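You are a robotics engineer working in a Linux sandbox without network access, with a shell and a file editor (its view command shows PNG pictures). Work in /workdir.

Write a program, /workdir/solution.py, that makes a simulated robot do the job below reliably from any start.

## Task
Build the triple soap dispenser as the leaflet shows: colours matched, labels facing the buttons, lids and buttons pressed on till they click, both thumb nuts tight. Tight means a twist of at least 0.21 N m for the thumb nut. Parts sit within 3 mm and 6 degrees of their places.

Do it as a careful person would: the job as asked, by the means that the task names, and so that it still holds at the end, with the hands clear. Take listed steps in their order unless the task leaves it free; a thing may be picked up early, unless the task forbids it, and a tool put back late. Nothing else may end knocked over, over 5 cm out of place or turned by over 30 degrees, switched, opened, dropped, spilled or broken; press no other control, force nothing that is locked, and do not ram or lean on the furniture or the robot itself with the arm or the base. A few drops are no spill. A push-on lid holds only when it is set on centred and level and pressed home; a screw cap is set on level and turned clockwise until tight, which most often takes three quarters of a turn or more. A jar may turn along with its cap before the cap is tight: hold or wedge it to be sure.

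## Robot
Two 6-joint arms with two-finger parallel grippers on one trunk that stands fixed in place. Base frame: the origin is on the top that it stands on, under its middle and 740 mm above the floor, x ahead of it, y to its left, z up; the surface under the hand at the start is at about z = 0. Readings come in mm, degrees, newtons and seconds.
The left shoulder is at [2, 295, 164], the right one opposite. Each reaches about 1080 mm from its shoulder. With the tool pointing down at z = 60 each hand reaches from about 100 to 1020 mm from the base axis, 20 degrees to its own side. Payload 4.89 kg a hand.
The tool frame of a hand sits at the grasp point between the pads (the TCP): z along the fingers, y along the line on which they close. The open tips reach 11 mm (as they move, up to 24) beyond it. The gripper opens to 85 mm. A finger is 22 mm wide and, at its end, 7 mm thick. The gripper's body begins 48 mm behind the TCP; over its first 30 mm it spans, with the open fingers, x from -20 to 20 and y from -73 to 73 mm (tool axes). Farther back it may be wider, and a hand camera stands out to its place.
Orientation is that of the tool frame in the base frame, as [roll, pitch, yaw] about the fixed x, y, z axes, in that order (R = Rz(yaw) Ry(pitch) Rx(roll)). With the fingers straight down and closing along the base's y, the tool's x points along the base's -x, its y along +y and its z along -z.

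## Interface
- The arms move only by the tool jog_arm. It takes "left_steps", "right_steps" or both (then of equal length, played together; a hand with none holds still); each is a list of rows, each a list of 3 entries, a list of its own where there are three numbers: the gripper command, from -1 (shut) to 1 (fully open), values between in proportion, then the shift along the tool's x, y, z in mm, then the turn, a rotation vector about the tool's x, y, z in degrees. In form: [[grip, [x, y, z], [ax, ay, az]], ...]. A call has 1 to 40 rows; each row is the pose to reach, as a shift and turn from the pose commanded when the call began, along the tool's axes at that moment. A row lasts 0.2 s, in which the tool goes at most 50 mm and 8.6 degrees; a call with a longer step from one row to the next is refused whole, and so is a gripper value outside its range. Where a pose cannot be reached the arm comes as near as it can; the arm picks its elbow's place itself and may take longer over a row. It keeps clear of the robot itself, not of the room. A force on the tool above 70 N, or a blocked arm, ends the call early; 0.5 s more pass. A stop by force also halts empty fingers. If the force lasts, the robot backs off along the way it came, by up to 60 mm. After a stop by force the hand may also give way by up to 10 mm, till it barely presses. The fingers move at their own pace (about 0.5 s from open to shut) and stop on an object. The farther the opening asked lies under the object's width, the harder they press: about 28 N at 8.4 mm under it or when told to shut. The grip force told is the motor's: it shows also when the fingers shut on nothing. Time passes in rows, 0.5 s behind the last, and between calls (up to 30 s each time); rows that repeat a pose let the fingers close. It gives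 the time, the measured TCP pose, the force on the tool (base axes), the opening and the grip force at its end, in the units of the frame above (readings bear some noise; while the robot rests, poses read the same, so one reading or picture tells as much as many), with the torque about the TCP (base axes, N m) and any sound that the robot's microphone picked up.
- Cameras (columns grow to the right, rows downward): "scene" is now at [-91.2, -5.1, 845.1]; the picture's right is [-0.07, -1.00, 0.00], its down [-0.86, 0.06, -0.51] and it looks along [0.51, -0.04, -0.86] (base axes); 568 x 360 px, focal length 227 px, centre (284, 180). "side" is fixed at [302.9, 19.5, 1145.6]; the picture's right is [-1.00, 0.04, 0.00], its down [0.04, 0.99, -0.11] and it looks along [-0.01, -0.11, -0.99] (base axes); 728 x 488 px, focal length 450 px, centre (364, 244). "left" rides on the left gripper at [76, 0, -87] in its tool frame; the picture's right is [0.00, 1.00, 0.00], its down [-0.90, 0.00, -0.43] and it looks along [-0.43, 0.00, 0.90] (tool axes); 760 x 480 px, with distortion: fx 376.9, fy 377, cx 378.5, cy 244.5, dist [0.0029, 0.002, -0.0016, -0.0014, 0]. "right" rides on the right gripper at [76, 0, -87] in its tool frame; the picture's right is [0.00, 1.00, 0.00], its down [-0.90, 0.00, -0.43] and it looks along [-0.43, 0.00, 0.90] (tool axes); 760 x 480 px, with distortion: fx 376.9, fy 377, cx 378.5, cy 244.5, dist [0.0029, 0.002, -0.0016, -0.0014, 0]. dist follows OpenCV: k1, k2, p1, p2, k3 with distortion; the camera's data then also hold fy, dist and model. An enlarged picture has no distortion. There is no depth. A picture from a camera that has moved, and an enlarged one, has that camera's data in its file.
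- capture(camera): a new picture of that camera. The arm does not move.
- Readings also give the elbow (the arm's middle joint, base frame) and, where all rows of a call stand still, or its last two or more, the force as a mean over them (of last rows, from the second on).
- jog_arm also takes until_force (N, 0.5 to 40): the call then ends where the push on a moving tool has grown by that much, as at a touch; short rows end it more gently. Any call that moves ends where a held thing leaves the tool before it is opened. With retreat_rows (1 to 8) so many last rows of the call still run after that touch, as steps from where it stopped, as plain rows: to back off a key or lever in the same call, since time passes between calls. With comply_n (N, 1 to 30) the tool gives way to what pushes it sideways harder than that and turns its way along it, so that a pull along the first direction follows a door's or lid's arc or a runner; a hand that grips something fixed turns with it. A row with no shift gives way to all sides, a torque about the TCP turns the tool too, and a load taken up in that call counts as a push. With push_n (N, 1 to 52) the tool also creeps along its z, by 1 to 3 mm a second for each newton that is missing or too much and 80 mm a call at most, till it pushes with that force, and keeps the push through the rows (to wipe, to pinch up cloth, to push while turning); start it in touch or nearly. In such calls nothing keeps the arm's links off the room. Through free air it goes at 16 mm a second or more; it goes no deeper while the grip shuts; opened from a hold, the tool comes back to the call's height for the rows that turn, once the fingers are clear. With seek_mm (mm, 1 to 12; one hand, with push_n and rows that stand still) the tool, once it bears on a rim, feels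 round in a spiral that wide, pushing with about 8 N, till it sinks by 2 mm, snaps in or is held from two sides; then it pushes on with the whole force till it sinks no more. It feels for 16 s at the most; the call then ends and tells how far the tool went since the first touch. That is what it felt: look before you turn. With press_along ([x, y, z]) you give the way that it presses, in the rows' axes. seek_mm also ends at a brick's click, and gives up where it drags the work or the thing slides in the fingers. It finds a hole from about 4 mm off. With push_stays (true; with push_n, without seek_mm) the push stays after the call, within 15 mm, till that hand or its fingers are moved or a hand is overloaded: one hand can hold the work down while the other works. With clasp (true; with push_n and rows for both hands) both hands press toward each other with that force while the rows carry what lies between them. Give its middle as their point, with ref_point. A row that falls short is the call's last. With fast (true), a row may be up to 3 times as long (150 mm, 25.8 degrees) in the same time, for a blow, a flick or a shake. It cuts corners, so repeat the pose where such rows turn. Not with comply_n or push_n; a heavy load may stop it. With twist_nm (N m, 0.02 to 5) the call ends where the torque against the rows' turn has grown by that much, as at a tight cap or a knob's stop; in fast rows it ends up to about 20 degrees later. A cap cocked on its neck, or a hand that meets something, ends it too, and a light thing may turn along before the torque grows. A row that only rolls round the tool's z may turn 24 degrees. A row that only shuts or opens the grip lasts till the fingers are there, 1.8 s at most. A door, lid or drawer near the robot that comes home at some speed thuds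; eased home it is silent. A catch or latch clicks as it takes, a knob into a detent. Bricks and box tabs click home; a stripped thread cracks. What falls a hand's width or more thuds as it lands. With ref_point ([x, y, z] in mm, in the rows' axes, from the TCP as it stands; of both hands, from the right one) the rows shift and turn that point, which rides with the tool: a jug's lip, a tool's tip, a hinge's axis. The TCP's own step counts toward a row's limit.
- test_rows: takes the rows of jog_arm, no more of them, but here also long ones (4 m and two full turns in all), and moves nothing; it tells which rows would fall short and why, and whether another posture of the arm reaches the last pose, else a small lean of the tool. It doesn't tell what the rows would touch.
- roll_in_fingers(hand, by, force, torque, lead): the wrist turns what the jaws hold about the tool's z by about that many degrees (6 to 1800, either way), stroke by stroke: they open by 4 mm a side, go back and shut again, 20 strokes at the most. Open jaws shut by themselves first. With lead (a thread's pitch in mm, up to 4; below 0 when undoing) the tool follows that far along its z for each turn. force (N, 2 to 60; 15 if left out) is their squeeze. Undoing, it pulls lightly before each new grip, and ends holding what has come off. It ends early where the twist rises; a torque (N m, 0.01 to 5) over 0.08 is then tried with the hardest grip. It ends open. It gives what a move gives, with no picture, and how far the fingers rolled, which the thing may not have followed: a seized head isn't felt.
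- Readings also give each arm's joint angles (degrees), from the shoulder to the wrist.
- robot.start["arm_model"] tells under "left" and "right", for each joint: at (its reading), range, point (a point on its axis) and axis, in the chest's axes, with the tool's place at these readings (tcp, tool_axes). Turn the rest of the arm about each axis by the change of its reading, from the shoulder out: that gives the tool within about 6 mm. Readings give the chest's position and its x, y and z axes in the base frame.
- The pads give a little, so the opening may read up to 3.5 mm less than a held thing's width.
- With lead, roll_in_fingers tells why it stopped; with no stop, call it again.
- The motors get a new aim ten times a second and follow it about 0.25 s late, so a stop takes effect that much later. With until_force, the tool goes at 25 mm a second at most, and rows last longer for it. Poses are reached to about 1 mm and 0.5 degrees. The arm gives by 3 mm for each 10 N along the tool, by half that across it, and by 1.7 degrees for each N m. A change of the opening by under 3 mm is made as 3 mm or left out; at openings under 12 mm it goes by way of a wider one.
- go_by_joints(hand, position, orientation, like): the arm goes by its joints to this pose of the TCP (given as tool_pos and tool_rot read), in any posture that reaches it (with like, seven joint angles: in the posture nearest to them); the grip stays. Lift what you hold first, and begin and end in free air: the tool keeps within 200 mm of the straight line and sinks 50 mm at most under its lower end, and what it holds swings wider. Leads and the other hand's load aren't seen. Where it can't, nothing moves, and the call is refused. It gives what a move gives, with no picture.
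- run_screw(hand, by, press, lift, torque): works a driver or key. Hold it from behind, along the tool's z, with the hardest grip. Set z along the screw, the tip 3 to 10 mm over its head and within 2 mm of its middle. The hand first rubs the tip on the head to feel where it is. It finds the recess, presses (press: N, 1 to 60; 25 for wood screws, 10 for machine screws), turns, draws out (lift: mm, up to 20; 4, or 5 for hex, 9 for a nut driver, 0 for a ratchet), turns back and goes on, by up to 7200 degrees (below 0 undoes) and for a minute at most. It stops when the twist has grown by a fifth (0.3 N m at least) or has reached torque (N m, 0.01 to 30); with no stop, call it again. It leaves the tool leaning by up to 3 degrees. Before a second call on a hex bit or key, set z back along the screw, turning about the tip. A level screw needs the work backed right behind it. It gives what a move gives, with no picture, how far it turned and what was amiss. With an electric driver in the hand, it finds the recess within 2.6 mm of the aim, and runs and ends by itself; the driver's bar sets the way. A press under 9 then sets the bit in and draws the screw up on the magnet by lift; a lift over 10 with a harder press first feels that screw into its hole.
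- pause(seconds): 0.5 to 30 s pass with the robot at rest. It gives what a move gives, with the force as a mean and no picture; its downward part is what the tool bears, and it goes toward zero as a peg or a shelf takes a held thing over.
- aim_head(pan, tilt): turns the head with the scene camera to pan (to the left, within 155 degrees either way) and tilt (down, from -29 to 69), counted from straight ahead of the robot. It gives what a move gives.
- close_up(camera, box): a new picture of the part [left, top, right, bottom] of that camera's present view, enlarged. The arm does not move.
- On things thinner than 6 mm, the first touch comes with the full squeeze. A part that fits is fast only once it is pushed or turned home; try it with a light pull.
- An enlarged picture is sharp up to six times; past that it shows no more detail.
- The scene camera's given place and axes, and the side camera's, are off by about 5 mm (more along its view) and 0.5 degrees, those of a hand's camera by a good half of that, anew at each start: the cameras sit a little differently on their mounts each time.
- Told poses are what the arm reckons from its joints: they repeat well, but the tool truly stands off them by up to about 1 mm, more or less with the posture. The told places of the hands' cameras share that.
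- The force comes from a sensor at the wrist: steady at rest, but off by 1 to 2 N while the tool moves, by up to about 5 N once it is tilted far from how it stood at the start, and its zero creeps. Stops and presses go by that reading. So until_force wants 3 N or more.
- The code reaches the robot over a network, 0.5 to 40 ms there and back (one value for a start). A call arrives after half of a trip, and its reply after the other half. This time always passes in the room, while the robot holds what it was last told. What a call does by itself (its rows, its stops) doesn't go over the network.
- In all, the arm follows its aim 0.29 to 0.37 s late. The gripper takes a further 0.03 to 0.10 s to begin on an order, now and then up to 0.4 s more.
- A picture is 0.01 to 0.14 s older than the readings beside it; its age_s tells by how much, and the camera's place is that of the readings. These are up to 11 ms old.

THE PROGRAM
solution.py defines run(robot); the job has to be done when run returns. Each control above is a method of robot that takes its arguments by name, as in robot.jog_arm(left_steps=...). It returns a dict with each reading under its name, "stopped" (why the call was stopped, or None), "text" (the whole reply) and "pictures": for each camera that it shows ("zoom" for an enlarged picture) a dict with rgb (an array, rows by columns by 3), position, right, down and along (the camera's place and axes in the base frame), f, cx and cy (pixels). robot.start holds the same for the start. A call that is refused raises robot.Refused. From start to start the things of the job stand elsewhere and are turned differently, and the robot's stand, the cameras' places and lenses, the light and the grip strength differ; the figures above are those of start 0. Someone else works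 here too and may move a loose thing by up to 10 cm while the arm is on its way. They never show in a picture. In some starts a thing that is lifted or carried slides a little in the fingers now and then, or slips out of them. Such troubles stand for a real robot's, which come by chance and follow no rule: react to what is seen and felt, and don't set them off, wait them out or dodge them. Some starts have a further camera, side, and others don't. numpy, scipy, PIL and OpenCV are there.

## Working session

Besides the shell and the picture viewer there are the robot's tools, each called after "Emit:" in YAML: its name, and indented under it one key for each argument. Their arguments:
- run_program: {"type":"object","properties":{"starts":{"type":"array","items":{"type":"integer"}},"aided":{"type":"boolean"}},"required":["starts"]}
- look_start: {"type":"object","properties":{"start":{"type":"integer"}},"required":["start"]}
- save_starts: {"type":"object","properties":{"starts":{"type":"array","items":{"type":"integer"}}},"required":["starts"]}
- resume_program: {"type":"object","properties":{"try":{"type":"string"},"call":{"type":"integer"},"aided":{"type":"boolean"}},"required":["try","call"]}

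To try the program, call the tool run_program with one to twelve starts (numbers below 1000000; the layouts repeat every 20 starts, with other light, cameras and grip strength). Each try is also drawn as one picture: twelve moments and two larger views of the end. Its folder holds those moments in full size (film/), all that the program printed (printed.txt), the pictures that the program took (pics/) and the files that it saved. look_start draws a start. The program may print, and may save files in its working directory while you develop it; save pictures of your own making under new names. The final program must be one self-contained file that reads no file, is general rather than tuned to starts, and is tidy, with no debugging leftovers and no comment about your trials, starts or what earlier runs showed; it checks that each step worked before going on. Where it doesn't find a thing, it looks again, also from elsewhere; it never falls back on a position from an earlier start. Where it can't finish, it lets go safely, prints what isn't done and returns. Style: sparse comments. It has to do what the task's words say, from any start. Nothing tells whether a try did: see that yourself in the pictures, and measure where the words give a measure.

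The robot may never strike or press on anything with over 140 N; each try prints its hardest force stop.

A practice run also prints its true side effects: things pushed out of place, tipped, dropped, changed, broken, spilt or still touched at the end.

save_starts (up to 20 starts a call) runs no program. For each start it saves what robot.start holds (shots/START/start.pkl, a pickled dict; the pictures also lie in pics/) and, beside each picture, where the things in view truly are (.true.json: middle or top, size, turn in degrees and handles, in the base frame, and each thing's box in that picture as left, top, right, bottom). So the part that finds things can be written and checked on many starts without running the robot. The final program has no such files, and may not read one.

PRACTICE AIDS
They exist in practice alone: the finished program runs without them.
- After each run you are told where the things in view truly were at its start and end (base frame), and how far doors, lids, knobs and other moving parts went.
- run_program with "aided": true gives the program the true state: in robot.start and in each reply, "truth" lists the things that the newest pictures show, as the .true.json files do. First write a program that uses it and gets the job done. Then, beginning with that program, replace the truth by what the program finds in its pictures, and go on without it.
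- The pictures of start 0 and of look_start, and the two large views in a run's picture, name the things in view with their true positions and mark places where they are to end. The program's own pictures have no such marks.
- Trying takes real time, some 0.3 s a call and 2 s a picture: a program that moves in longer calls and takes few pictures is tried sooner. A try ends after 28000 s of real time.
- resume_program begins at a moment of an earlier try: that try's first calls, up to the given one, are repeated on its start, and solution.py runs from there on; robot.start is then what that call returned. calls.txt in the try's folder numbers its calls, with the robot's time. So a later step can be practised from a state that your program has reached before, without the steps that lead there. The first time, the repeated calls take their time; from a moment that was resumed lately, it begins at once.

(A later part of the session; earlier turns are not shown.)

```bash
cd /workdir && cat src/c_vision.py src/d_find.py
```

```text
# ---------------------------------------------------------------- pictures

HUES = {"red": (2, 17), "yellow": (45, 15), "green": (140, 35), "blue": (226, 28)}


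def blueness(rgb):
    return (rgb[..., 2] - rgb[..., 0]) / (rgb[..., 2] + rgb[..., 0] + 5)


class View:
    """A picture with its camera; mount is the correction to the camera's told place."""

    def __init__(self, picture, mount=np.eye(4), gains=np.ones(3)):
        axes = np.array([picture["right"], picture["down"], picture["along"]], float).T
        self.told = pose(picture["position"], Rotation.from_matrix(axes).as_matrix())
        self.T = self.told @ mount
        self.focal = np.array([picture["f"], picture.get("fy", picture["f"])], float)
        self.centre = np.array([picture["cx"], picture["cy"]], float) - 0.5
        self.dist = np.array(picture.get("dist", np.zeros(5)), float)
        self.rgb = cv2.GaussianBlur(np.asarray(picture["rgb"], np.float32), (0, 0), 0.6) * np.float32(gains)
        self.size = np.array(self.rgb.shape[1::-1])
        self.tool = None
        self.hands = []
        self.benefit = 0.0  # how much an edge counts that lacks the colour expected
        self.maps = {}

    @property
    def eye(self):
        return self.T[:3, 3]

    def project(self, points, camera=None):
        q = apply(inv(self.T if camera is None else camera), points)
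        x, y = np.moveaxis(q[..., :2] / np.maximum(q[..., 2:], 1.0), -1, 0)
        k1, k2, p1, p2, k3 = self.dist
        r = np.minimum(x * x + y * y, 4.0)
        g = 1 + r * (k1 + r * (k2 + r * k3))
        near = r < 4.0
        bent = [x * g + near * (2 * p1 * x * y + p2 * (r + 2 * x * x)),
                y * g + near * (p1 * (r + 2 * y * y) + 2 * p2 * x * y)]
        return np.stack(bent, -1) * self.focal + self.centre

    def rays(self, pixels):
        flat = ((np.asarray(pixels, float) - self.centre) / self.focal).reshape(-1, 1, 2)
        flat = cv2.undistortPoints(flat, np.eye(3), self.dist).reshape(-1, 2)
        return np.c_[flat, np.ones(len(flat))] @ self.T[:3, :3].T

    def on_level(self, pixels, z):
        rays = self.rays(pixels)
        return self.eye + rays * ((z - self.eye[2]) / np.minimum(rays[:, 2:], -1e-3))

    def scale(self, point):
        """Pixels per mm at that point."""
        return self.focal[0] / max((np.asarray(point) - self.eye) @ self.T[:3, 2], 20.0)

    def inside(self, pixels, margin=0.0):
        return ((pixels >= margin) & (pixels <= self.size - 1 - margin)).all(-1)

    def sample(self, pixels, image=None):
        pixels = np.float32(pixels)
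        return cv2.remap(self.rgb if image is None else image, pixels[..., 0], pixels[..., 1], cv2.INTER_LINEAR,
                         borderMode=cv2.BORDER_REPLICATE)

    def likeness(self, material):
        """How much each pixel looks like the material, from 0 to 1."""
        if material not in self.maps:
            self.maps[material] = np.float32(np.clip(self._likeness(material), 0, 1))
        return self.maps[material]

    def _likeness(self, material):
        if material in HUES:
            hue, saturation, value = cv2.split(cv2.cvtColor(self.rgb, cv2.COLOR_RGB2HSV))
            middle, width = HUES[material]
            floor = {"yellow": 0.38, "red": 0.2}.get(material, 0.17)
            return (np.clip((width - abs(wrap(hue - middle))) / 6 + 0.5, 0, 1)
                    * np.clip((saturation * value / (value + 4) - floor) / 0.22, 0, 1))
        if material == "black":
            grey = self.rgb.max(2)
            return (0.7 - grey / np.percentile(grey, 70)) / 0.25 + 0.5
        return np.zeros(self.rgb.shape[:2])

    def first_hit(self, pixels, bodies):
        """Depth and index of the nearest of the (solid, material, pose) bodies behind each pixel."""
        rays = self.rays(pixels)
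        depth, index = np.full(len(rays), np.inf), np.full(len(rays), -1)
        for i, (solid, _, T) in enumerate(bodies):
            eye = apply(inv(T), self.eye)
            d = rays @ T[:3, :3] + 1e-12
            low, high = (solid.points.min(0) - eye) / d, (solid.points.max(0) - eye) / d
            near = np.flatnonzero(np.maximum(np.minimum(low, high).max(1), 0) <= np.maximum(low, high).min(1))
            front = solid.facing(eye)
            if not len(near) or not front.any():
                continue
            a, b, c = solid.points[solid.faces[front].T] - eye
            d = d[near]
            through = (d @ np.cross(a, b).T <= 0) & (d @ np.cross(b, c).T <= 0) & (d @ np.cross(c, a).T <= 0)
            reach = (solid.normals[front] * a).sum(1) / np.minimum(d @ solid.normals[front].T, -1e-9)
            reach = np.where(through, reach, np.inf).min(1)
            closer = reach < depth[near]
            depth[near[closer]], index[near[closer]] = reach[closer], i
        return depth, index


def placed(shape, T):
    return [(solid, material, T) for solid, material in shape]


class Outline:
    """Points on the visible outline of a shape in a view, and the picture's edges beside them."""

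    def __init__(self, view, shape, T, others=(), count=240):
        self.view = view
        eye = apply(inv(T), view.eye)
        lines = [(*solid.outline(eye), k) for k, (solid, material) in enumerate(shape) if material]
        a, b, trust = (np.concatenate([line[i] for line in lines]) for i in range(3))
        piece = np.concatenate([np.full(len(line[0]), line[3]) for line in lines])
        ends = np.r_[0, np.cumsum(norm(np.cross(b - a, unit(a - eye))))]
        along = np.interp((np.arange(count) + 0.5) * ends[-1] / count, ends, np.arange(len(ends)))
        k = along.astype(int)
        points, tangents, piece = a[k] + (b - a)[k] * (along - k)[:, None], unit(b - a)[k], piece[k]
        pixels = view.project(apply(T, points))
        step = unit(view.project(apply(T, points + 0.1 * tangents)) - pixels)
        normals = np.c_[-step[:, 1], step[:, 0]]
        bodies = placed(shape, T) + list(others) + view.hands
        depth = apply(inv(view.T) @ T, points)[:, 2]
        materials = np.array([body[1] or "" for body in bodies] + [""])
        keep = view.inside(pixels, 4) & (depth > 20)
        keep &= view.first_hit(pixels - 0.05 * normals, bodies)[0] > depth - 1.5
        behind, beside = view.first_hit(pixels + 2.5 * normals, bodies)
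        keep &= (behind > depth - 4 * depth / view.focal[0] - 2) & (view.first_hit(pixels - 2 * normals, bodies)[1] < len(shape))
        keep &= (materials[beside] != materials[piece]) | np.isin(materials[piece], ("grey", "metal"))
        keep &= ~((beside >= len(bodies) - len(view.hands)) & (materials[piece] == "black"))
        self.points, self.pixels, self.normals = points[keep], pixels[keep], normals[keep]
        self.materials, self.piece, self.trust = materials[piece][keep], piece[keep], trust[k][keep]
        self.seen = keep.mean()
        self.scale = view.focal[0] / depth[keep].mean() if keep.any() else 1.0

    def search(self, reach):
        """Rates each spot across the outline, up to reach pixels away, as the shape's edge."""
        self.offsets = np.arange(-np.ceil(reach) - 3, np.ceil(reach) + 3.1, 0.5)
        lines = self.pixels[:, None] + self.normals[:, None] * self.offsets[:, None]
        colours = self.view.sample(lines)
        slope = ndimage.gaussian_filter1d(colours, 1.4, axis=1, order=1, mode="nearest") * 2
        level = ndimage.uniform_filter1d(colours.mean(2), 17, axis=1, mode="nearest") + 15
        light = slope.mean(2)
        tint = norm(slope - light[..., None])
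        self.contrast = np.hypot(light, 2 * tint)
        self.rating = 1 - np.exp(-self.contrast / level / 0.04)
        for material in set(self.materials) & {*HUES, "black"}:
            rows = self.materials == material
            like = self.view.sample(lines[rows], self.view.likeness(material))
            if material == "black":
                self.contrast[rows] = np.maximum(light[rows], 0)
                self.rating[rows] = 1 - np.exp(-self.contrast[rows] / level[rows] / 0.1)
                fall = np.roll(like, 4, 1)
            else:
                self.contrast[rows] = np.hypot(0.3 * light[rows], tint[rows])
                fall = np.roll(like, 4, 1) - np.roll(like, -5, 1)
            if material == "blue":  # its sides mirror the tray and turn nearly grey
                blue = blueness(colours[rows])
                inner, outer = np.roll(blue, 4, 1), np.roll(blue, -5, 1)
                faint = np.minimum((inner - outer - 0.04) / 0.15, (inner + 0.06) / 0.1)
                fall = np.maximum(fall * (outer < 0.08), faint * (outer < 0.03))
            self.rating[rows] *= np.clip(1.5 * fall, self.view.benefit, 1)
        c = self.contrast
        left, right = np.roll(c, 1, 1), np.roll(c, -1, 1)
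        self.rating *= (c >= left) & (c > right) & (abs(self.offsets) <= reach)
        self.spots = self.offsets + 0.25 * np.clip((right - left) / np.maximum(2 * c - left - right, 1e-6), -1, 1)
        return self

    def shift(self, T, camera=None):
        return ((self.view.project(apply(T, self.points), camera) - self.pixels) * self.normals).sum(1)

    def match(self, shift, spread):
        """The best edge near each shifted point, and its weight."""
        weights = self.rating * np.exp(-0.5 * ((self.spots - shift[:, None]) / spread) ** 2)
        best = weights.argmax(1)
        rows = np.arange(len(best))
        return self.spots[rows, best], weights[rows, best]


def align(outlines, shifts, sigmas, spread, start=None):
    """Finds the parameters x, kept near 0 by their sigmas, with which shifts(x) lays the outlines on edges."""
    sigmas = np.array(sigmas, float)
    x = np.zeros(len(sigmas)) if start is None else np.array(start, float)
    free = np.flatnonzero(sigmas > 0)
    first = x.copy()
    base = np.concatenate(shifts(x))
    slopes = np.array([(np.concatenate(shifts(x + 0.01 * np.eye(len(x))[i])) - base) / 0.01 for i in free]).T
    cuts = np.cumsum([len(o.points) for o in outlines])[:-1]
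    trust = np.concatenate([o.trust for o in outlines])
    detail = sum(len(o.points) * o.scale ** 2 for o in outlines)
    prior = np.diag((1.5 + 0.002 * detail) / sigmas[free] ** 2)
    for width in np.geomspace(max(spread, 0.8), 0.8, 12):
        now = base + slopes @ (x - first)[free]
        spots, weights = map(np.concatenate, zip(*[o.match(s, width) for o, s in zip(outlines, np.split(now, cuts))]))
        weighted = slopes.T * weights * trust
        x[free] += np.linalg.solve(weighted @ slopes + prior, weighted @ (spots - now) - prior @ x[free])
    return x


def nudged(T, x, axes=np.eye(3), about=(0, 0, 0)):
    """T shifted by x[:3] and turned by x[3:6] about its own point, both along the given axes."""
    pivot = apply(T, about)
    spin = turn(axes @ x[3:6])
    return pose(pivot + axes @ x[:3] - spin @ pivot, spin) @ T


def agreement(views, shape, T, others=(), count=240, slack=0.35):
    """The share of the outline that is visible and lies on edges, and the share that is visible."""
    weights, trust, seen = [], [], 0.0
    for view in views:
        outline = Outline(view, shape, T, others, count)
        if len(outline.points) >= 8:
            spread = max(1.0, slack * outline.scale)
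            weights += list(outline.search(3 * spread).match(np.zeros(len(outline.points)), spread)[1])
            trust += list(outline.trust)
            seen = max(seen, outline.seen)
    return (float(np.average(weights, weights=trust)) if weights else 0.0), seen


def fit(views, shape, T, sigmas, reaches=(4.0, 1.5), others=(), axes=np.eye(3), about=(0, 0, 0), count=240):
    """The pose near T at which the shape's outline suits the views best, and how well it does."""
    x = np.zeros(6)
    for reach in reaches:
        now = nudged(T, x, axes, about)
        outlines = [o for o in (Outline(view, shape, now, others, count) for view in views) if len(o.points) >= 8]
        if not outlines:
            return T, 0.0
        pixels = max(2.5, max(reach * o.scale for o in outlines))
        x = align([o.search(pixels) for o in outlines],
                  lambda x: [o.shift(nudged(T, x, axes, about)) for o in outlines], sigmas, 0.7 * pixels, x)
    T = nudged(T, x, axes, about)
    return T, agreement(views, shape, T, others, count)[0]


# ---------------------------------------------------------------- finding things

COMPASS = np.array([[np.cos(a), np.sin(a)] for a in np.radians(np.arange(0, 360, 15))])
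FLAT = [15, 15, 1, 0, 0, 10]


def roughness(view):
    grey = view.rgb.mean(2)
    smooth = cv2.GaussianBlur(grey, (0, 0), 3)
    return cv2.medianBlur(np.uint8(np.clip(1000 * abs(grey - smooth) / (smooth + 20), 0, 255)), 9) / 1000


def colour_gains(view):
    """Gains that make the speckled table top a faintly warm grey."""
    rgb = view.rgb
    speckled = cv2.erode(np.uint8(roughness(view) > 0.03), np.ones((9, 9), np.uint8)) > 0
    plain = (rgb.min(2) > 0.6 * rgb.max(2)) & (rgb.min(2) > 50)
    grey = np.median(rgb[speckled & plain if (speckled & plain).sum() > 5000 else plain], 0)
    return grey.mean() / grey * [1.02, 1.0, 0.98]


def table_edge(view, sign):
    """How far the speckled top reaches to that side; a wall stands there."""
    x, y = np.mgrid[250:600:4, 480:720:2]
    speckle = np.median(view.sample(view.project(np.stack([x, sign * y, 0 * x], -1)), np.float32(roughness(view))), 0)
    return np.clip(y[0, np.flatnonzero(speckle >= 0.6 * speckle.max())[-1]], 550, 640)


def masks(view, material):
    if material in HUES:
        return [view.likeness(material) > 0.35]
    grey = cv2.GaussianBlur(view.rgb.max(2), (0, 0), 1.2)
    grey /= np.percentile(grey, 70)
    plain = sum(view.likeness(colour) for colour in HUES) < 0.7
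    if material == "black":
        return [plain & (grey < level) for level in (0.4, 0.52, 0.64, 0.74)]
    blue = blueness(cv2.GaussianBlur(view.rgb, (0, 0), 1.2))
    found = [plain & (blue > level) for level in (-0.05, -0.02, 0.01, 0.03)]
    if material == "metal":
        found += [plain & (blue > -0.05) & (roughness(view) < 0.03), plain & (grey > 1.25)]
    return found


def blobs(view, material, known=(), least=40):
    """Outer corners of the patches of that material which no known body accounts for, and the point behind each."""
    found = []
    for mask in masks(view, material):
        mask = np.uint8(mask)
        if material in HUES:
            mask = cv2.morphologyEx(mask, cv2.MORPH_CLOSE, np.ones((3, 3), np.uint8))
        else:
            mask = cv2.morphologyEx(mask, cv2.MORPH_OPEN, cv2.getStructuringElement(cv2.MORPH_ELLIPSE, (5, 5)))
        hulls = [cv2.convexHull(c) for c in cv2.findContours(mask, cv2.RETR_LIST, cv2.CHAIN_APPROX_SIMPLE)[0]
                 if cv2.contourArea(c, True) < -least]
        found += [hull[:, 0].astype(float) for hull in hulls]
    if not found:
        return
    middles = [(corners.min(0) + corners.max(0)) / 2 for corners in found]
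    depths, hits = view.first_hit(middles, list(known) + view.hands)
    for corners, middle, depth, hit in zip(found, middles, depths, hits):
        if hit < 0:
            yield corners, view.on_level([middle], 15)[0]
        elif hit < len(known) and known[hit][1] not in (material, None):
            point = view.eye + depth * view.rays([middle])[0]
            if point[2] > DECK - 2:
                yield corners, point


def lay_on_blob(view, corners, points, poses):
    """Slides each pose on its level till its points span the blob; gives (misfit in mm, pose), the best first."""
    span = (corners @ COMPASS.T).max(0) + 0.5
    clouds = np.array([apply(T, points) for T in poses])
    middles = (clouds.min(1) + clouds.max(1)) / 2
    centre = (corners.min(0) + corners.max(0)) / 2
    spot = view.on_level([centre], middles[0, 2])[0]
    shifts = np.array([view.on_level([centre], m[2])[0] - m for m in middles])
    slopes = COMPASS @ (view.project(spot + np.eye(3)[:2]) - view.project(spot)).T
    for _ in range(3):
        gaps = span - (view.project(clouds + shifts[:, None]) @ COMPASS.T).max(1)
        shifts[:, :2] += gaps @ np.linalg.pinv(slopes).T
    misfit = np.sqrt((gaps ** 2).mean(1)) / view.scale(spot)
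    return [(misfit[i], pose(shifts[i]) @ poses[i]) for i in np.argsort(misfit)]


def corners_of(shape):
    return np.concatenate([solid.points for solid, _ in shape])


def on_table(T):
    return 60 < T[0, 3] < 720 and abs(T[1, 3]) < 620


def find_frame(view, shape, known=()):
    """The frame's pose from any two of its coloured stations; shape includes what has been fitted."""
    stations = []
    for k, colour in enumerate(COLOURS):
        x = (k - 1) * PITCH
        points = corners_of([piece for piece in shape if piece[1] == colour]) - [x, 0, 0]
        yaws = range(0, 360 if points[:, 1].min() < -40 else 90, 10)
        for corners, _ in blobs(view, colour, known, 60):
            misfit, T = lay_on_blob(view, corners, points, [pose(yaw=a) for a in yaws])[0]
            if misfit < 9 and on_table(T):
                stations.append((x, T[:3, 3], misfit))
    guesses = [(p[2] + q[2] + abs(norm(q[1] - p[1]) - (q[0] - p[0])), p, q)
               for p, q in itertools.combinations(stations, 2) if q[0] > p[0]]
    best = None, 0.0
    for misfit, p, q in sorted(guesses, key=lambda g: g[0])[:5]:
        if misfit < 30 and best[1] < 0.6:
            d = q[1] - p[1]
            guess = pose((p[1] + q[1]) / 2, yaw=np.degrees(np.arctan2(d[1], d[0]))) @ pose([-(p[0] + q[0]) / 2, 0, 0])
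            best = max(best, fit([view], shape, guess, [15, 15, 3, 0, 0, 8], (10, 5, 2), known, count=900),
                       key=lambda b: b[1])
    return best[0] if best[1] > 0.45 else None


def find_trays(view, level):
    """Pose and half sizes of the beige trays that lie wholly in view."""
    x, y = np.mgrid[0:760:2, -700:700:2]
    pixels = view.project(np.stack([x, y, np.full(x.shape, 10)], -1))
    beige = (blueness(cv2.GaussianBlur(view.rgb, (0, 0), 2)) < level) & (sum(view.likeness(colour) for colour in HUES) < 0.5)
    mask = np.uint8((view.sample(pixels, np.float32(beige)) > 0.5) & view.inside(pixels))
    mask = cv2.morphologyEx(mask, cv2.MORPH_OPEN, np.ones((3, 3), np.uint8))
    trays = []
    for contour in cv2.findContours(mask, cv2.RETR_EXTERNAL, cv2.CHAIN_APPROX_SIMPLE)[0]:
        (column, row), (wide, high), angle = cv2.minAreaRect(contour)
        if 128 < min(wide, high) < 146 and 140 < max(wide, high) < 162 and cv2.contourArea(contour) > 0.6 * wide * high:
            trays.append((pose([2 * row, 2 * column - 700, 0], yaw=-angle), np.array([high, wide])))
    return trays


def brightness(view, shape, T):
    """How bright the shape's place is beside the picture's usual level."""
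    hull = cv2.convexHull(np.int32(view.project(apply(T, corners_of(shape)))))
    mask = cv2.fillConvexPoly(np.zeros(view.rgb.shape[:2], np.uint8), hull, 1) > 0
    grey = view.rgb.max(2)
    return np.median(grey[mask]) / np.percentile(grey, 70) if mask.any() else 1.0


def guesses(view, shape, rests, known):
    """(misfit from 0 to 1, pose) for the ways the shape may lie on a blob; rests(place) lists the ways it can lie."""
    points = corners_of(shape)
    allowed = np.clip(0.1 * np.ptp(points, axis=0).max(), 3, 8)
    for corners, place in blobs(view, shape[0][1], known):
        size = np.ptp(corners @ COMPASS.T, axis=0).max() / view.scale(place)
        if 0.3 < size / norm(np.ptp(points, axis=0)) < 1.6:
            for poses in rests(place):
                misfit, guess = lay_on_blob(view, corners, points, poses)[0]
                if misfit < allowed and on_table(guess):
                    yield misfit / allowed, guess


def find_parts(view, shape, rests, known):
    """(rating, pose) for each place where the shape is seen lying."""
    found, material = [], shape[0][1]
    for misfit, guess in sorted(guesses(view, shape, rests, known), key=lambda g: g[0])[:40]:
        T, rating = fit([view], shape, guess, FLAT, (3 + 4 * misfit, 2), known)
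        light = brightness(view, shape, T)
        if rating > 0.35 and not (material == "grey" and light < 0.55) and not (material == "black" and light > 0.7):
            found.append((rating - 0.15 * misfit, T))
    return found


def label_turn(views, colour, T, known=()):
    """The turn that brings the tank's -y side onto its label, or None if the views don't tell."""
    x, z = np.mgrid[-16:17:4, 28:54:3].reshape(2, -1)
    shares = {}
    for view, angle in itertools.product(views, (0, 90, 180, 270)):
        side = T @ pose(yaw=angle)
        points = apply(side, np.c_[x, np.full(len(x), -26.2), z])
        if unit(view.eye - points.mean(0)) @ side[:3, 1] < -0.3:
            pixels = view.project(points)
            seen = view.inside(pixels, 2)
            seen &= view.first_hit(pixels, list(known) + view.hands)[0] > apply(inv(view.T), points)[:, 2]
            if seen.mean() > 0.4:
                shares[angle] = (view.sample(pixels[seen, None], view.likeness(colour)) < 0.3).mean()
    pale = [angle for angle, share in shares.items() if share > 0.6]
    if not pale and len(shares) == 3:
        return 540 - sum(shares)
    return pale[0] if len(pale) == 1 else None
```

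```bash
cd /workdir && cat src/e_arm.py src/f_job.py
```

```text
# ---------------------------------------------------------------- arms

class Trouble(Exception):
    """A step that did not work."""


class Arm:
    def __init__(self, robot, side, readings):
        self.robot, self.side, self.readings = robot, side, readings
        self.sign = 1 if side == "left" else -1
        model = robot.start["arm_model"][side]
        points = np.array(model["point"]) + robot.start["chest position"]
        self.base = points[0]
        self.offset = abs((points[6] - points[0]) @ model["axis"][1])
        self.wrist_length = abs((np.array(model["tcp"]) - model["point"][5]) @ model["axis"][6])
        self.upper, self.fore = (norm(np.cross(points[k + 1] - points[k], model["axis"][1])) for k in (2, 3))
        self.wall, self.leaflet = 550.0, 450.0
        self.aim = self.tool
        self.grip = 1.0
        self.mount, self.gains = np.eye(4), np.ones(3)
        self.holding, self.held, self.span = None, None, 0.0
        self.wide = View(robot.start["pictures"][side])
        self.camera = inv(self.tool) @ self.wide.told
        self.stirred = False
        self.heard = ""

    @property
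    def tool(self):
        angles = self.readings[self.side + "_tool_rot"]
        return pose(self.readings[self.side + "_tool_pos"], Rotation.from_euler("xyz", angles, degrees=True).as_matrix())

    @property
    def opening(self):
        return float(self.readings[self.side + "_opening"])

    @property
    def force(self):
        return np.array(self.readings[self.side + "_contact_force"], float)

    @property
    def torque(self):
        return np.array(self.readings[self.side + "_ft_torque"], float)

    @property
    def slipped(self):
        return self.opening < 0.6 * self.span

    def call(self, name, **arguments):
        reply = getattr(self.robot, name)(**arguments)
        self.readings.update(reply)
        self.stirred |= name == "jog_arm"
        self.heard += reply.get("heard", "")
        return reply

    def look(self, points=None, margin=6.0):
        """A picture from the hand camera, enlarged on the points if any are given."""
        if self.stirred:
            self.call("pause", seconds=0.5)
            self.stirred = False
        box = None
        if points is not None:
            self.wide.T = self.tool @ self.camera @ self.mount
            pixels = self.wide.project(points)
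            pad = margin * self.wide.scale(np.mean(points, 0))
            low, high = np.maximum(pixels.min(0) - pad, 0), np.minimum(pixels.max(0) + pad, self.wide.size)
            share = max(((high - low) / self.wide.size).max(), 0.25)
            if share < 0.85:
                half = self.wide.size * share / 2
                middle = np.clip((low + high) / 2, half, self.wide.size - half)
                box = [int(v) for v in (*(middle - half), *(middle + half))]
        if box:
            view = View(self.call("close_up", camera=self.side, box=box)["pictures"]["zoom"], self.mount, self.gains)
        else:
            view = View(self.call("capture", camera=self.side)["pictures"][self.side], self.mount, self.gains)
        view.tool = view.told @ inv(self.camera)
        view.hands = placed(gripper_shape(round(self.opening, 1))[:-3], view.tool)
        return view

    def arm_plane(self, place, axis):
        """The wrist's middle and the level direction in which the arm reaches out."""
        wrist = place - self.wrist_length * axis
        d = wrist - self.base
        angle = np.arctan2(d[1], d[0]) + self.sign * np.arcsin(min(self.offset / norm(d[:2]), 1.0))
        return wrist, np.array([np.cos(angle), np.sin(angle), 0.0])

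    def unrolled(self, place, axis):
        """The tool's axes with its last joint at zero."""
        x = unit(np.cross(np.cross(UP, self.arm_plane(place, axis)[1]), axis))
        return np.c_[x, np.cross(axis, x), axis]

    def roll(self, T):
        return yaw_of(self.unrolled(T[:3, 3], T[:3, 2]).T @ T[:3, :3])

    def joints(self, T):
        """The elbow and the three corners of the wrist, how far the arm is stretched, and its level direction."""
        wrist, out = self.arm_plane(T[:3, 3], T[:3, 2])
        corner = wrist + 100 * self.unrolled(T[:3, 3], T[:3, 2])[:, 0]
        r, z = (corner - self.base) @ out, (corner - self.base)[2]
        stretch = np.hypot(r, z)
        bend = (self.upper ** 2 + stretch ** 2 - self.fore ** 2) / (2 * self.upper * stretch)
        rise = np.arctan2(z, r) + np.arccos(np.clip(bend, -1, 1))
        elbow = self.base + self.upper * (np.cos(rise) * out + np.sin(rise) * UP)
        return np.array([elbow, self.base + r * out + z * UP, corner, wrist]), stretch, out

    def room(self, T):
        """Roughly how far the pose is from folding the arm, leaving its range, or meeting what stands around."""
        joints, stretch, out = self.joints(T)
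        hand = apply(T, [[100, 0, -100], [-58, 0, -105], [0, 73, -60], [0, -73, -60], [0, 0, 20]])
        x, y, z = np.r_[joints, hand].T
        girth = np.r_[np.full(4, 60), np.full(5, 5)]
        ahead = np.where((abs(y) < 320) & (z < 370), np.maximum(self.leaflet + 0.3 * z, T[0, 3] + 95), 700)
        return min(stretch - 140, 800 - stretch, norm((hand - self.base) @ np.array([out, UP]).T).min() - 85,
                   norm((joints[3] - self.base)[:2]) - self.offset - 15, 4 * (173 - abs(self.roll(T))),
                   (self.wall - 10 - girth - self.sign * y).min(), (ahead - girth - x).min(),
                   (z - girth)[:-1].min() - 10, norm((T[:3, 3] - self.base * [1, -1, 1])[:2]) - 270)

    def between(self, a, b, step=36.0, swing=8.0):
        """Poses from a to b, easing in and out, that keep the last joint in its range."""
        first, last = self.roll(a), self.roll(b)

        def at(t):
            place, axis = a[:3, 3] + t * (b - a)[:3, 3], unit(a[:3, 2] + t * (b - a)[:3, 2])
            return pose(place, self.unrolled(place, axis) @ turn([0, 0, first + t * (last - first)]))

        times = np.linspace(0, 1, 25)
        fine = [at(t) for t in times]
        spent = np.cumsum([0] + [max(norm((q - p)[:3, 3]) / step, norm(turn_of(inv(p) @ q)) / swing, 1e-6)
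                                 for p, q in zip(fine, fine[1:])])
        shares = np.r_[0.4, np.ones(max(int(np.ceil(spent[-1] - 0.8)), 0)), 0.4]
        return [at(t) for t in np.interp(np.cumsum(shares) / shares.sum() * spent[-1], spent, times)]

    def rows(self, poses):
        steps = [inv(self.aim) @ T for T in poses]
        return {self.side + "_steps": [[self.grip, T[:3, 3].tolist(), turn_of(T).tolist()] for T in steps]}

    def play(self, poses, **options):
        """Goes through the poses; returns why the arm stopped early, if it did."""
        poses = list(poses)
        while poses:
            turned = np.cumsum([norm(turn_of(inv(p) @ q)) for p, q in zip([self.aim] + poses, poses[:40])])
            count = max(int((turned < 170).sum()), 1)
            stopped = self.call("jog_arm", **self.rows(poses[:count]), **options)["stopped"]
            if stopped:
                self.aim = self.tool
                return stopped
            self.aim, poses = poses[count - 1], poses[count:]
        return None

    def route(self, stations, **pace):
        return [T for a, b in zip([self.aim] + list(stations), stations) for T in self.between(a, b, **pace)]

    def reaches(self, stations):
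        try:
            reply = self.robot.test_rows(**self.rows(self.route(stations, step=400.0, swing=60.0)))
        except self.robot.Refused:
            return False
        return "short" not in reply["text"]

    def go(self, *stations, **pace):
        """Moves through free air."""
        for _ in range(2):
            stopped = self.play(self.route(stations, **pace))
            error = inv(self.tool) @ stations[-1]
            if not stopped and norm(error[:3, 3]) < 1.5 and norm(turn_of(error)) < 0.7:
                return
            self.aim, stations = self.tool, stations[-1:]
            if stopped or norm(error[:3, 3]) > 30:
                break
        if stopped or norm(error[:3, 3]) > 8:
            raise Trouble(f"the {self.side} arm stopped on its way: {stopped or 'out of reach'}")

    def toward(self, T):
        """The aim that brings the measured pose nearest to T; the arm moves in whole mm and half degrees."""
        spin = turn(np.round(2 * turn_of(T @ inv(self.tool))) / 2)
        return pose(self.aim[:3, 3] + np.round((T - self.tool)[:3, 3]), spin @ self.aim[:3, :3])

    def line(self, target, step, **options):
        start, change = self.aim, inv(self.aim) @ target
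        n = int(np.ceil(max(norm(change[:3, 3]) / step, norm(turn_of(change)) / 6, 1)))
        return self.play([start @ pose(change[:3, 3] * i / n, turn(turn_of(change) * i / n))
                          for i in range(1, n + 1)], **options)

    def spin(self, angle, **options):
        """Rolls the hand, clockwise as it looks."""
        n = int(np.ceil(abs(angle) / 23.5))
        return self.play([self.aim @ pose(yaw=angle * i / n) for i in range(1, n + 1)], **options)

    def sink(self, depth, step=2.0, force=5.0):
        """Goes straight down; tells whether it touched something."""
        start, height = self.aim, self.tool[2, 3]
        stopped = self.line(raised(start, -depth), step, until_force=force)
        if stopped:
            self.aim = raised(start, self.tool[2, 3] - height)
        return bool(stopped)

    def bear_down(self, force, zero, stride=3.0):
        """One step toward pressing down with that force, giving way to what pushes sideways."""
        felt = self.force - zero
        aside = np.clip(0.2 * felt[:2], -1.2, 1.2) * (norm(felt[:2]) > 1.2)
        self.play([pose([*aside, -np.clip(0.4 * (force - felt[2]), -30, stride)]) @ self.aim])
        return (self.force - zero)[2]

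    def open(self, width):
        self.grip = float(np.clip(width / 42.5 - 1, -1, 1))
        for _ in range(3):
            self.play([self.aim])
            if abs(self.opening - width) < 3.5 if width else self.readings[self.side + "_grasp_force"] > 10:
                return



# ---------------------------------------------------------------- parts

# width, tips: where the fingers take it; waist: where they take it to turn it over; entry: how deep it slides into
# its seat; push: how hard; period: its symmetry; falls: the turns that lay it down in its other ways of resting
Kind = namedtuple("Kind", "width tips waist grip_yaws grip_shifts entry push period falls")
ANY_YAW = range(0, 360, 15)
KINDS = {
    "nozzle": Kind(24.0, 32.5, 29.5, ANY_YAW, (0,), 28, 8, 15, ((0, 73), (0, 180))),
    "valve": Kind(12.6, 20.5, 21.0, ANY_YAW, (0,), 17, 22, 15, ((0, 93), (0, 180))),
    "tank": Kind(52.0, 47.0, 36.0, (0, 90, 180, 270), (0,), 14, 8, 360, ((0, 90), (0, 180))),
    "lid": Kind(18.0, 13.5, 9.0, range(0, 360, 45), (0,), 6, 9, 90, ((0, 90), (0, 145), (0, 180))),
    "button": Kind(40.0, 9.0, 14.0, (90, 270), (-3.5, 3.5), 16, 9, 180, ((90, 0), (0, 90), (0, 180))),
    "bar": Kind(26.0, -4.0, 4.0, (0, 180), (0,), 26, 8, 180, ((90, 0),)),
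    "nut": Kind(29.5, 5.0, 10.5, ANY_YAW, (0,), 18, 5, 15, ((0, 90), (0, 180))),
}
STEPS = ([("nozzle", None, [x, 0, DECK - 28]) for x in (-PITCH, 0, PITCH)]
         + [("valve", None, [x, 0, DECK - 2]) for x in (-PITCH, 0, PITCH)]
         + [(kind, colour, [(k - 1) * PITCH, y, z])
            for kind, y, z in (("tank", 0, DECK), ("lid", 0, DECK + 66), ("button", -TAB, DECK))
            for k, colour in enumerate(COLOURS)]
         + [("bar", None, [0, 0, SHOULDER])]
         + [("nut", None, [x, 0, SHOULDER + 8]) for x in (-POST, POST)])
THREAD, TIGHT = 12.0, 0.33
LEANS = (0, 15, -15, 25, -25, 35, -35)
BLOCKED = 1000.0

# grasp: the tool's pose in the part's frame; ends: the poses, all as good, to which the part is to go
Move = namedtuple("Move", "grasp width ends")


def pad_drop(lean):
    """How far the corner of a leaning finger hangs below the middle of its tip."""
    return 6.1 * abs(np.sin(np.radians(lean))) + 4.75 * (1 - np.cos(np.radians(lean)))


class Part:
    def __init__(self, kind, colour, T=np.eye(4)):
        self.kind, self.colour, self.T = kind, colour, T
        self.shape, self.spec = part_shape(kind, colour), KINDS[kind]
        self.cloud = np.concatenate([surface_points(solid) for solid, _ in self.shape])
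        self.corners = corners_of(self.shape)
        self.height = self.corners[:, 2].max()
        self.sure = False  # whether it is known which way up it lies
        self.labelled = kind != "tank"

    def middle(self, T=None):
        return apply(self.T if T is None else T, [0, 0, self.height / 2])

    def laid(self, axes, place):
        """The pose in which it rests on that place with these axes."""
        return pose(place - [*self.middle(pose(axes=axes))[:2], (self.corners @ axes[2]).min()], axes)

    def spun(self, T, yaw):
        return nudged(T, np.array([0, 0, 0, 0, 0, yaw]), about=[0, 0, self.height / 2])

    def upright_moves(self, end, lean, floor):
        """Moves that carry the standing part to the end pose or its like."""
        tips = max(self.spec.tips, floor + 1.5 - self.T[2, 3]) + pad_drop(lean)
        ends = [end @ pose(yaw=a) for a in range(0, 360, self.spec.period)]
        return [Move(pointing_down([0, 0, tips], yaw, lean) @ pose([shift, 0, -tip_reach(self.spec.width)]),
                     self.spec.width, ends) for yaw in self.spec.grip_yaws for shift in self.spec.grip_shifts]

    def turning_moves(self, spot, lean, swing):
        """Moves that take the part by its waist and set it on the spot, swung toward upright by at most swing."""
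        moves = []
        for yaw in ANY_YAW if self.spec.period == 15 else range(0, 360, 90):
            side = turn([0, 0, yaw])
            up = self.T[2, :3] @ side
            pitch = np.degrees(np.arctan2(-up[0], up[2]))
            if abs(pitch) > 170:
                pitch = np.copysign(180, lean) + wrap(pitch, 180)
            left = pitch - np.clip(pitch, -swing, swing)
            width = np.ptp(self.corners @ side[:, 1])
            if abs(up[1]) > 0.35 or width > 60 or abs(lean - pitch + left) > 62:
                continue
            end = self.laid(turn([0, left, 0]) @ side.T, spot)
            depth = min([-6 if self.kind == "tank" else 6] + [
                (self.spec.waist * T[2, 2] - (self.corners @ T[2, :3]).min() - 1.5 - pad_drop(a)) / np.cos(np.radians(a))
                for T, a in ((self.T, lean), (end, lean - pitch + left))])
            grasp = pointing_down([0, 0, self.spec.waist], yaw, lean - pitch) @ pose([0, 0, depth - tip_reach(width)])
            moves.append((abs(up[1]), Move(grasp, width, [self.spun(end, a) for a in ANY_YAW])))
        return [move for slope, move in moves if slope < min(m[0] for m in moves) + 0.07]


# ---------------------------------------------------------------- what is where

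class Scene:
    def __init__(self, arms):
        self.arms = arms
        self.frame = None
        self.trays, self.holders = [], []
< truncated lines 303-339 >
...headings."""
        level = place[2] if place[2] > DECK - 2 else self.floor(place)
        ways = [((0, 0), level)] + [(fall, level) for fall in part.spec.falls] * fallen
        if part.kind == "bar":
            ways = [((0, 0), level + BAR_REST)] + ways * fallen
        yaws = range(0, 180, 2 if part.kind == "bar" else 10)
        return [[part.laid(turn([0, 0, yaw]) @ turn([*fall, 0]), z * UP)
                 for yaw in (range(0, 360, 10) if fall[1] % 180 else yaws if part.spec.period > 15 else [0])]
                for fall, z in ways]

    def missing(self, kind, colour):
        have = self.loose + self.fitted + [arm.holding for arm in self.arms if arm.holding]
        return (sum(step[:2] == (kind, colour) for step in STEPS)
                - sum((part.kind, part.colour) == (kind, colour) for part in have))

    def measure(self, part, view, reach=4.0):
        """Corrects a loose part's pose; gives how well the view bears it out."""
        sigmas = [reach, reach, 0.4, 0, 0, 4 * (part.spec.period > 15 or tilt_of(part.T) > 20)]
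        T, rating = fit([view], part.shape, part.T, sigmas, (reach, 2, 0.8), self.bodies(part), count=500)
        note('seen', part.kind, part.colour, rating, T[:3, 3], yaw_of(T), 'moved', (T - part.T)[:3, 3])  #D
        part.T = T
        return rating

    def take_stock(self, arm, view, fallen=True):
        """Forgets the parts that have left their places, and notes the missing ones that the view shows."""
        for part in list(self.loose):
            rating, seen = agreement([view], part.shape, part.T, self.bodies(part), slack=2.0)
            if rating < 0.25 and seen > 0.4 and view.scale(part.T[:3, 3]) > 0.7:
                note('gone', part.kind, part.colour, rating, seen)  #D
                self.loose.remove(part)
        for level in (-0.045, -0.07, -0.055):
            for T, half in find_trays(view, level):
                self.trays = [(T, half)] + [tray for tray in self.trays if norm((T - tray[0])[:3, 3]) > 200]
        known, found = self.bodies(), []
        for sort in dict.fromkeys(step[:2] for step in STEPS if self.missing(*step[:2])):
            rests = functools.partial(self.rests, Part(*sort), fallen)
            found += [(rating, Part(*sort, T)) for rating, T in find_parts(view, part_shape(*sort), rests, known)]
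        tried = []
        for rating, part in sorted(found, key=lambda f: -f[0]):
            taken = self.loose + [other for other in tried if other.kind == part.kind]
            free = all(norm((part.middle() - other.middle())[:2]) > 18 for other in taken)
            if free and self.missing(part.kind, part.colour) and rating > (0.3 if part.colour else 0.42):
                note('found', part.kind, part.colour, rating, part.middle(), tilt_of(part.T))  #D
                tried.append(part)
                if rating > 0.7 or self.measure(part, arm.look(apply(part.T, part.corners), 12)) > 0.5:
                    part.sure = not fallen
                    self.loose.append(part)

    def settle(self, part, views):
        """Works out from views from several sides how a part lies; gives how well they bear it out."""
        known, starts = self.bodies(part), [part.T]
        for view in views:
            for _, guess in guesses(view, part.shape, functools.partial(self.rests, part, True), known):
                for T in (guess, part.spun(guess, 180)):
                    new = all(cKDTree(apply(other, part.corners)).query(apply(T, part.corners))[0].max() > 5
                              or T[:3, 2] @ other[:3, 2] < 0.9 for other in starts)
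                    if new and norm((part.middle(T) - part.middle())[:2]) < 45:
                        starts.append(T)
        about = [0, 0, part.height / 2]
        fits = [fit(views, part.shape, T, [5, 5, 0.3, 0, 0, 8], (5, 2, 0.8), known, about=about) for T in starts[:24]]
        fits.sort(key=lambda f: -f[1])
        for T, _ in fits[:4]:
            T, rating = fit(views, part.shape, T, [5, 5, 5, 10, 10, 10], (7, 4, 2, 0.8), known, about=about)
            fits.append((T, rating - 0.05))
        note('lies', *[f"{r:.2f} t{tilt_of(T):.0f} h{np.degrees(np.arctan2(T[1, 2], T[0, 2])):.0f} z{part.middle(T)[2]:.0f};" for T, r in sorted(fits, key=lambda f: -f[1])[:6]])  #D
        part.T, rating = max(fits, key=lambda f: f[1] - 0.03 * (tilt_of(f[0]) > 160))
        if part.kind == "bar" and tilt_of(part.T) > 90:
            part.T = part.T @ pose([0, 0, part.height], turn([180, 0, 0]))
        if part.spec.period == 15:
            part.T = part.T @ pose(yaw=np.degrees(np.arctan2(part.T[2, 1], part.T[2, 0])))
        return rating

    def track_frame(self, view, close=False):
        shape, others = self.assembly(), self.bodies(frame=False)
        rating = 0.0
        if self.frame is not None:
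            level = raised(self.frame, -self.frame[2, 3])
            sigmas, reaches = ([1.5, 1.5, 0.4, 0, 0, 0.1], (2, 0.8)) if close else ([3, 3, 0.4, 0, 0, 1], (4, 1.5))
            T, rating = fit([view], shape, level, sigmas, reaches, others, about=apply(inv(level), view.tool[:3, 3]),
                            count=2400)
            note('frame', close, rating, T[:3, 3], yaw_of(T), 'moved', (T - self.frame)[:3, 3])  #D
        if rating < 0.45:
            T = None if close else find_frame(view, shape, others)
            if T is None:
                return False
        self.frame = T
        return True

    def track_held(self, arm, view, fresh=False):
        """Corrects the pose of the part in the fingers, where it may have slid down or swung."""
        if arm.slipped:
            raise Trouble("it slipped out of the fingers")
        part, others = arm.holding, self.bodies(arm.holding)
        axes, pivot = turn([0, 0, yaw_of(view.tool @ pose(yaw=90)) - 90]), apply(inv(arm.held), [0, 0, 18])
        spin = 2 if part.kind == "lid" else 0.2
        sigmas = np.array([1.5, 0.4, 0.15, 0, 0.5, spin] if fresh else [0.15, 0.15, 0.3, 0, 0.4, spin / 4])
        view = copy.copy(view)
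        view.benefit = 0.45

        def attempt(drop, swing, freedom, doubt):
            guess = raised(nudged(view.tool @ arm.held, np.array([0, 0, 0, 0, swing, 0]), axes, pivot), -drop)
            T, rating = fit([view], part.shape, guess, sigmas + freedom, (3, 1.5, 0.7), others, axes, pivot, 500)
            return T, rating - doubt

        swings, doubt = ((-6, -3, 0, 3, 6), 0.03) if part.kind == "bar" else ((-16, -8, 8, 16), 0.2)
        fits = ([attempt(0, 0, 0, 0)] + [attempt(drop, 0, [0, 0, 4, 0, 0, 0], 0.05) for drop in range(-8, 25, 4)]
                + [attempt(0, swing, [0, 0, 1, 0, 5, 0], doubt) for swing in swings])
        T, rating = max(fits, key=lambda f: f[1])
        held = inv(view.tool) @ T
        note('held', rating, held[:3, 3], 'moved', (held - arm.held)[:3, 3], turn_of(held @ inv(arm.held)))  #D
        arm.held = held

    def rise(self, arm, part):
        """How far a picture shows a fitted part to stand above its seat; None if it doesn't show it there."""
        seat = self.frame @ part.T
        view = arm.look(apply(seat, part.corners), 20)
        T, rating = max((fit([view], part.shape, raised(seat, z), [1, 1, 4, 0, 0, 0.3], (4, 2, 0.8), self.bodies(part),
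                             count=500) for z in (0, 6, 12)), key=lambda f: f[1])
        note('offset', rating, (T - seat)[:3, 3])  #D
        return (T - seat)[2, 3] if rating > 0.45 and norm((T - seat)[:2, 3]) < 3.5 else None


# ---------------------------------------------------------------- getting about

class Pilot:
    def __init__(self, scene):
        self.scene, self.arms = scene, scene.arms

    def park(self, arm):
        rest = pointing_down([400, arm.sign * 310, 600])
        if norm((arm.aim - rest)[:3, 3]) > 20:
            arm.go(*self.stations(arm, rest))

    def travel(self, arm, target):
        self.park(self.arms[arm is self.arms[0]])
        arm.go(*self.stations(arm, target))

    def stations(self, arm, target):
        """The way up, across and down to the target; it bows outward where the arm needs the room."""
        start = arm.aim
        if norm((target - start)[:2, 3]) < 12 and norm(turn_of(inv(start) @ target)) < 8:
            return [target]
        load = np.r_[[[0, 0, 30]], apply(arm.held, arm.holding.corners) if arm.holding else np.zeros((0, 3))]
        level = STUD_TOP + 20 + max(-(load @ T[2, :3]).min() for T in [start] + arm.between(start, target))
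        up, over = (raised(T, np.clip(T[2, 3], level, level + 90) - T[2, 3]) for T in (start, target))
        across, via = arm.between(up, over), []
        for bow in (60, 120, 180):
            way = arm.between(up, via[0]) + arm.between(via[0], over) if via else across
            if min(map(arm.room, way)) > min(arm.room(up), arm.room(over), 8) - 3:
                break
            via = [pose([bow, 0, 0]) @ across[len(across) // 2]]
        else:
            via = [pointing_down([360, arm.sign * 200, level + 40])]
        return [up] * int(abs(up - start).max() > 1) + via + [over] * int(abs(over - target).max() > 1) + [target]

    def cost(self, arm, T, opening, clouds, watch=None):
        """How awkward it is to come straight down to that pose; BLOCKED or more where it shouldn't be tried."""
        room = min(arm.room(raised(T, z)) for z in np.linspace(0, max(260 - T[2, 3], 40), 4))
        if room < 0:
            return np.inf
        cost = abs(arm.roll(T)) / 30 + max(0, 30 - room) / 3 + BLOCKED * (room < 8)
        joints = arm.joints(T)[0]
        links = np.linspace(joints[:-1], joints[1:], 7).reshape(-1, 3)
        for cloud in clouds:
            if any(norm(cloud - point).min() < 70 for point in links[links[:, 2] < cloud[:, 2].max() + 70]):
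                return np.inf
            if norm(cloud[:, :2] - T[:2, 3]).min() < 190:
                gap = min(clearance(raised(T, z), opening, cloud) for z in (0, 20, 50))
                if gap < -2:
                    return np.inf
                cost += max(0, 13 - gap) ** 2 / 5 + BLOCKED * (gap < 1.5)
                if watch is not None:
                    ray = (raised(T, 25) @ arm.camera)[:3, 3] - watch
                    along = (cloud - watch) @ unit(ray)
                    beside = norm(np.cross(cloud - watch, unit(ray)))
                    cost += 6 * ((along > 20) & (along < norm(ray)) & (beside < 6)).any()
        return cost

    def end_cost(self, arm, part, end, grasp, width, clouds):
        return self.cost(arm, end @ grasp, width + 8, clouds, apply(end, [0, 0, part.spec.entry]))

    def best_end(self, arm, ends):
        """The one of these poses to which the arm brings its part most easily."""
        clouds, grasp = self.scene.obstacles(), inv(arm.held)
        costs = [self.end_cost(arm, arm.holding, end, grasp, arm.span, clouds) for end in ends]
        for k in np.argsort(costs):
            if costs[k] < np.inf and self.can_descend(arm, ends[k] @ grasp):
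                return ends[k]
        raise Trouble("the hand has no room to put it there")

    def can_descend(self, arm, T):
        self.park(self.arms[arm is self.arms[0]])
        return arm.reaches(self.stations(arm, raised(T, 60)) + [T])

    def by_nearness(self, place):
        return self.arms[::1 if place[1] > self.scene.frame[1, 3] else -1]

    def plan(self, part, choices):
        """The arm and the best move from the first of the lists of moves that has one it can make."""
        clouds = self.scene.obstacles(part)
        for arm, moves in itertools.product(self.by_nearness(part.middle()), choices):
            options, memo = [], {}
            for move in moves:
                cost = self.cost(arm, part.T @ move.grasp, move.width + 14, clouds)
                if cost < BLOCKED and move.ends:
                    ends = {tuple(np.round(T @ move.grasp, 1).ravel() + 0.0): T for T in move.ends}
                    memo.update({key: self.end_cost(arm, part, T, move.grasp, move.width, clouds)
                                 for key, T in ends.items() if key not in memo})
                    options.append((cost + min(memo[key] for key in ends), move))
            for cost, move in sorted(options, key=lambda o: o[0])[:4]:
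                if cost < BLOCKED and self.can_descend(arm, part.T @ move.grasp):
                    note('plan', arm.side, 180 - tilt_of(part.T @ move.grasp), cost, arm.roll(part.T @ move.grasp), arm.room(part.T @ move.grasp), 'to tilt', tilt_of(move.ends[0]), move.ends[0][:3, 3])  #D
                    return arm, move
        return None

    def free_spots(self, part):
        """Clear places, on a tray if there are any, that both hands reach from straight above; the best first."""
        spots = np.array([(x, y, 0.0) for x in range(250, int(self.arms[0].leaflet) - 30, 15) for y in range(-345, 350, 15)])
        space = cKDTree(np.concatenate(self.scene.obstacles(part))[:, :2]).query(spots[:, :2])[0]
        merit = (np.minimum(space, 75) + 20 * (self.scene.tray_depth(spots) > 0)
                 - 0.05 * norm(spots - part.middle()) - 0.06 * abs(spots[:, 1]))
        chosen = []
        for spot in spots[np.argsort(-merit)][:(space > 40).sum()]:
            if (len(chosen) < 3 and all(norm(spot - other) > 80 for other in chosen)
                    and all(arm.room(pointing_down(spot + z * UP)) > 15 for arm in self.arms for z in (30, 260))):
                chosen.append(spot + self.scene.floor(spot) * UP)
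        return chosen

    def plan_fitting(self, part, seat):
        if tilt_of(part.T) > 20:
            return None
        floor = self.scene.floor(part.middle())
        return self.plan(part, [part.upright_moves(seat, lean, floor) for lean in (LEANS[:1] if part.kind == "nut" else LEANS)])

    def plan_restaging(self, part):
        """A move that stands the part up or, failing that, lays it where that can be done."""
        spots, leans = self.free_spots(part), LEANS + (45, -45, 55)
        stands = tilt_of(part.T) < 100
        for spot in self.scene.holders if part.kind == "nozzle" and stands else spots:
            choices = [part.turning_moves(spot, lean, 100) for lean in leans]
            plan = self.plan(part, choices if tilt_of(part.T) < 20 else [sum(choices, [])])
            if plan:
                return plan
        clouds, later = self.scene.obstacles(part), copy.copy(part)

        def handy(T):
            later.T = T
            return any(self.cost(arm, T @ move.grasp, move.width + 14, clouds) < 30 for lean in leans[-4:]
                       for move in later.turning_moves(T[:3, 3], lean, 100) for arm in self.arms)

        for spot, lean in itertools.product(spots, leans):
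            moves = part.turning_moves(spot, lean, 0)
            plan = self.plan(part, [[move._replace(ends=list(filter(handy, move.ends[::2])))
                                     for move in moves[::max(len(moves) // 8, 1)]]])
            if plan:
                return plan
        raise Trouble("it lies where no hand can take it")
```

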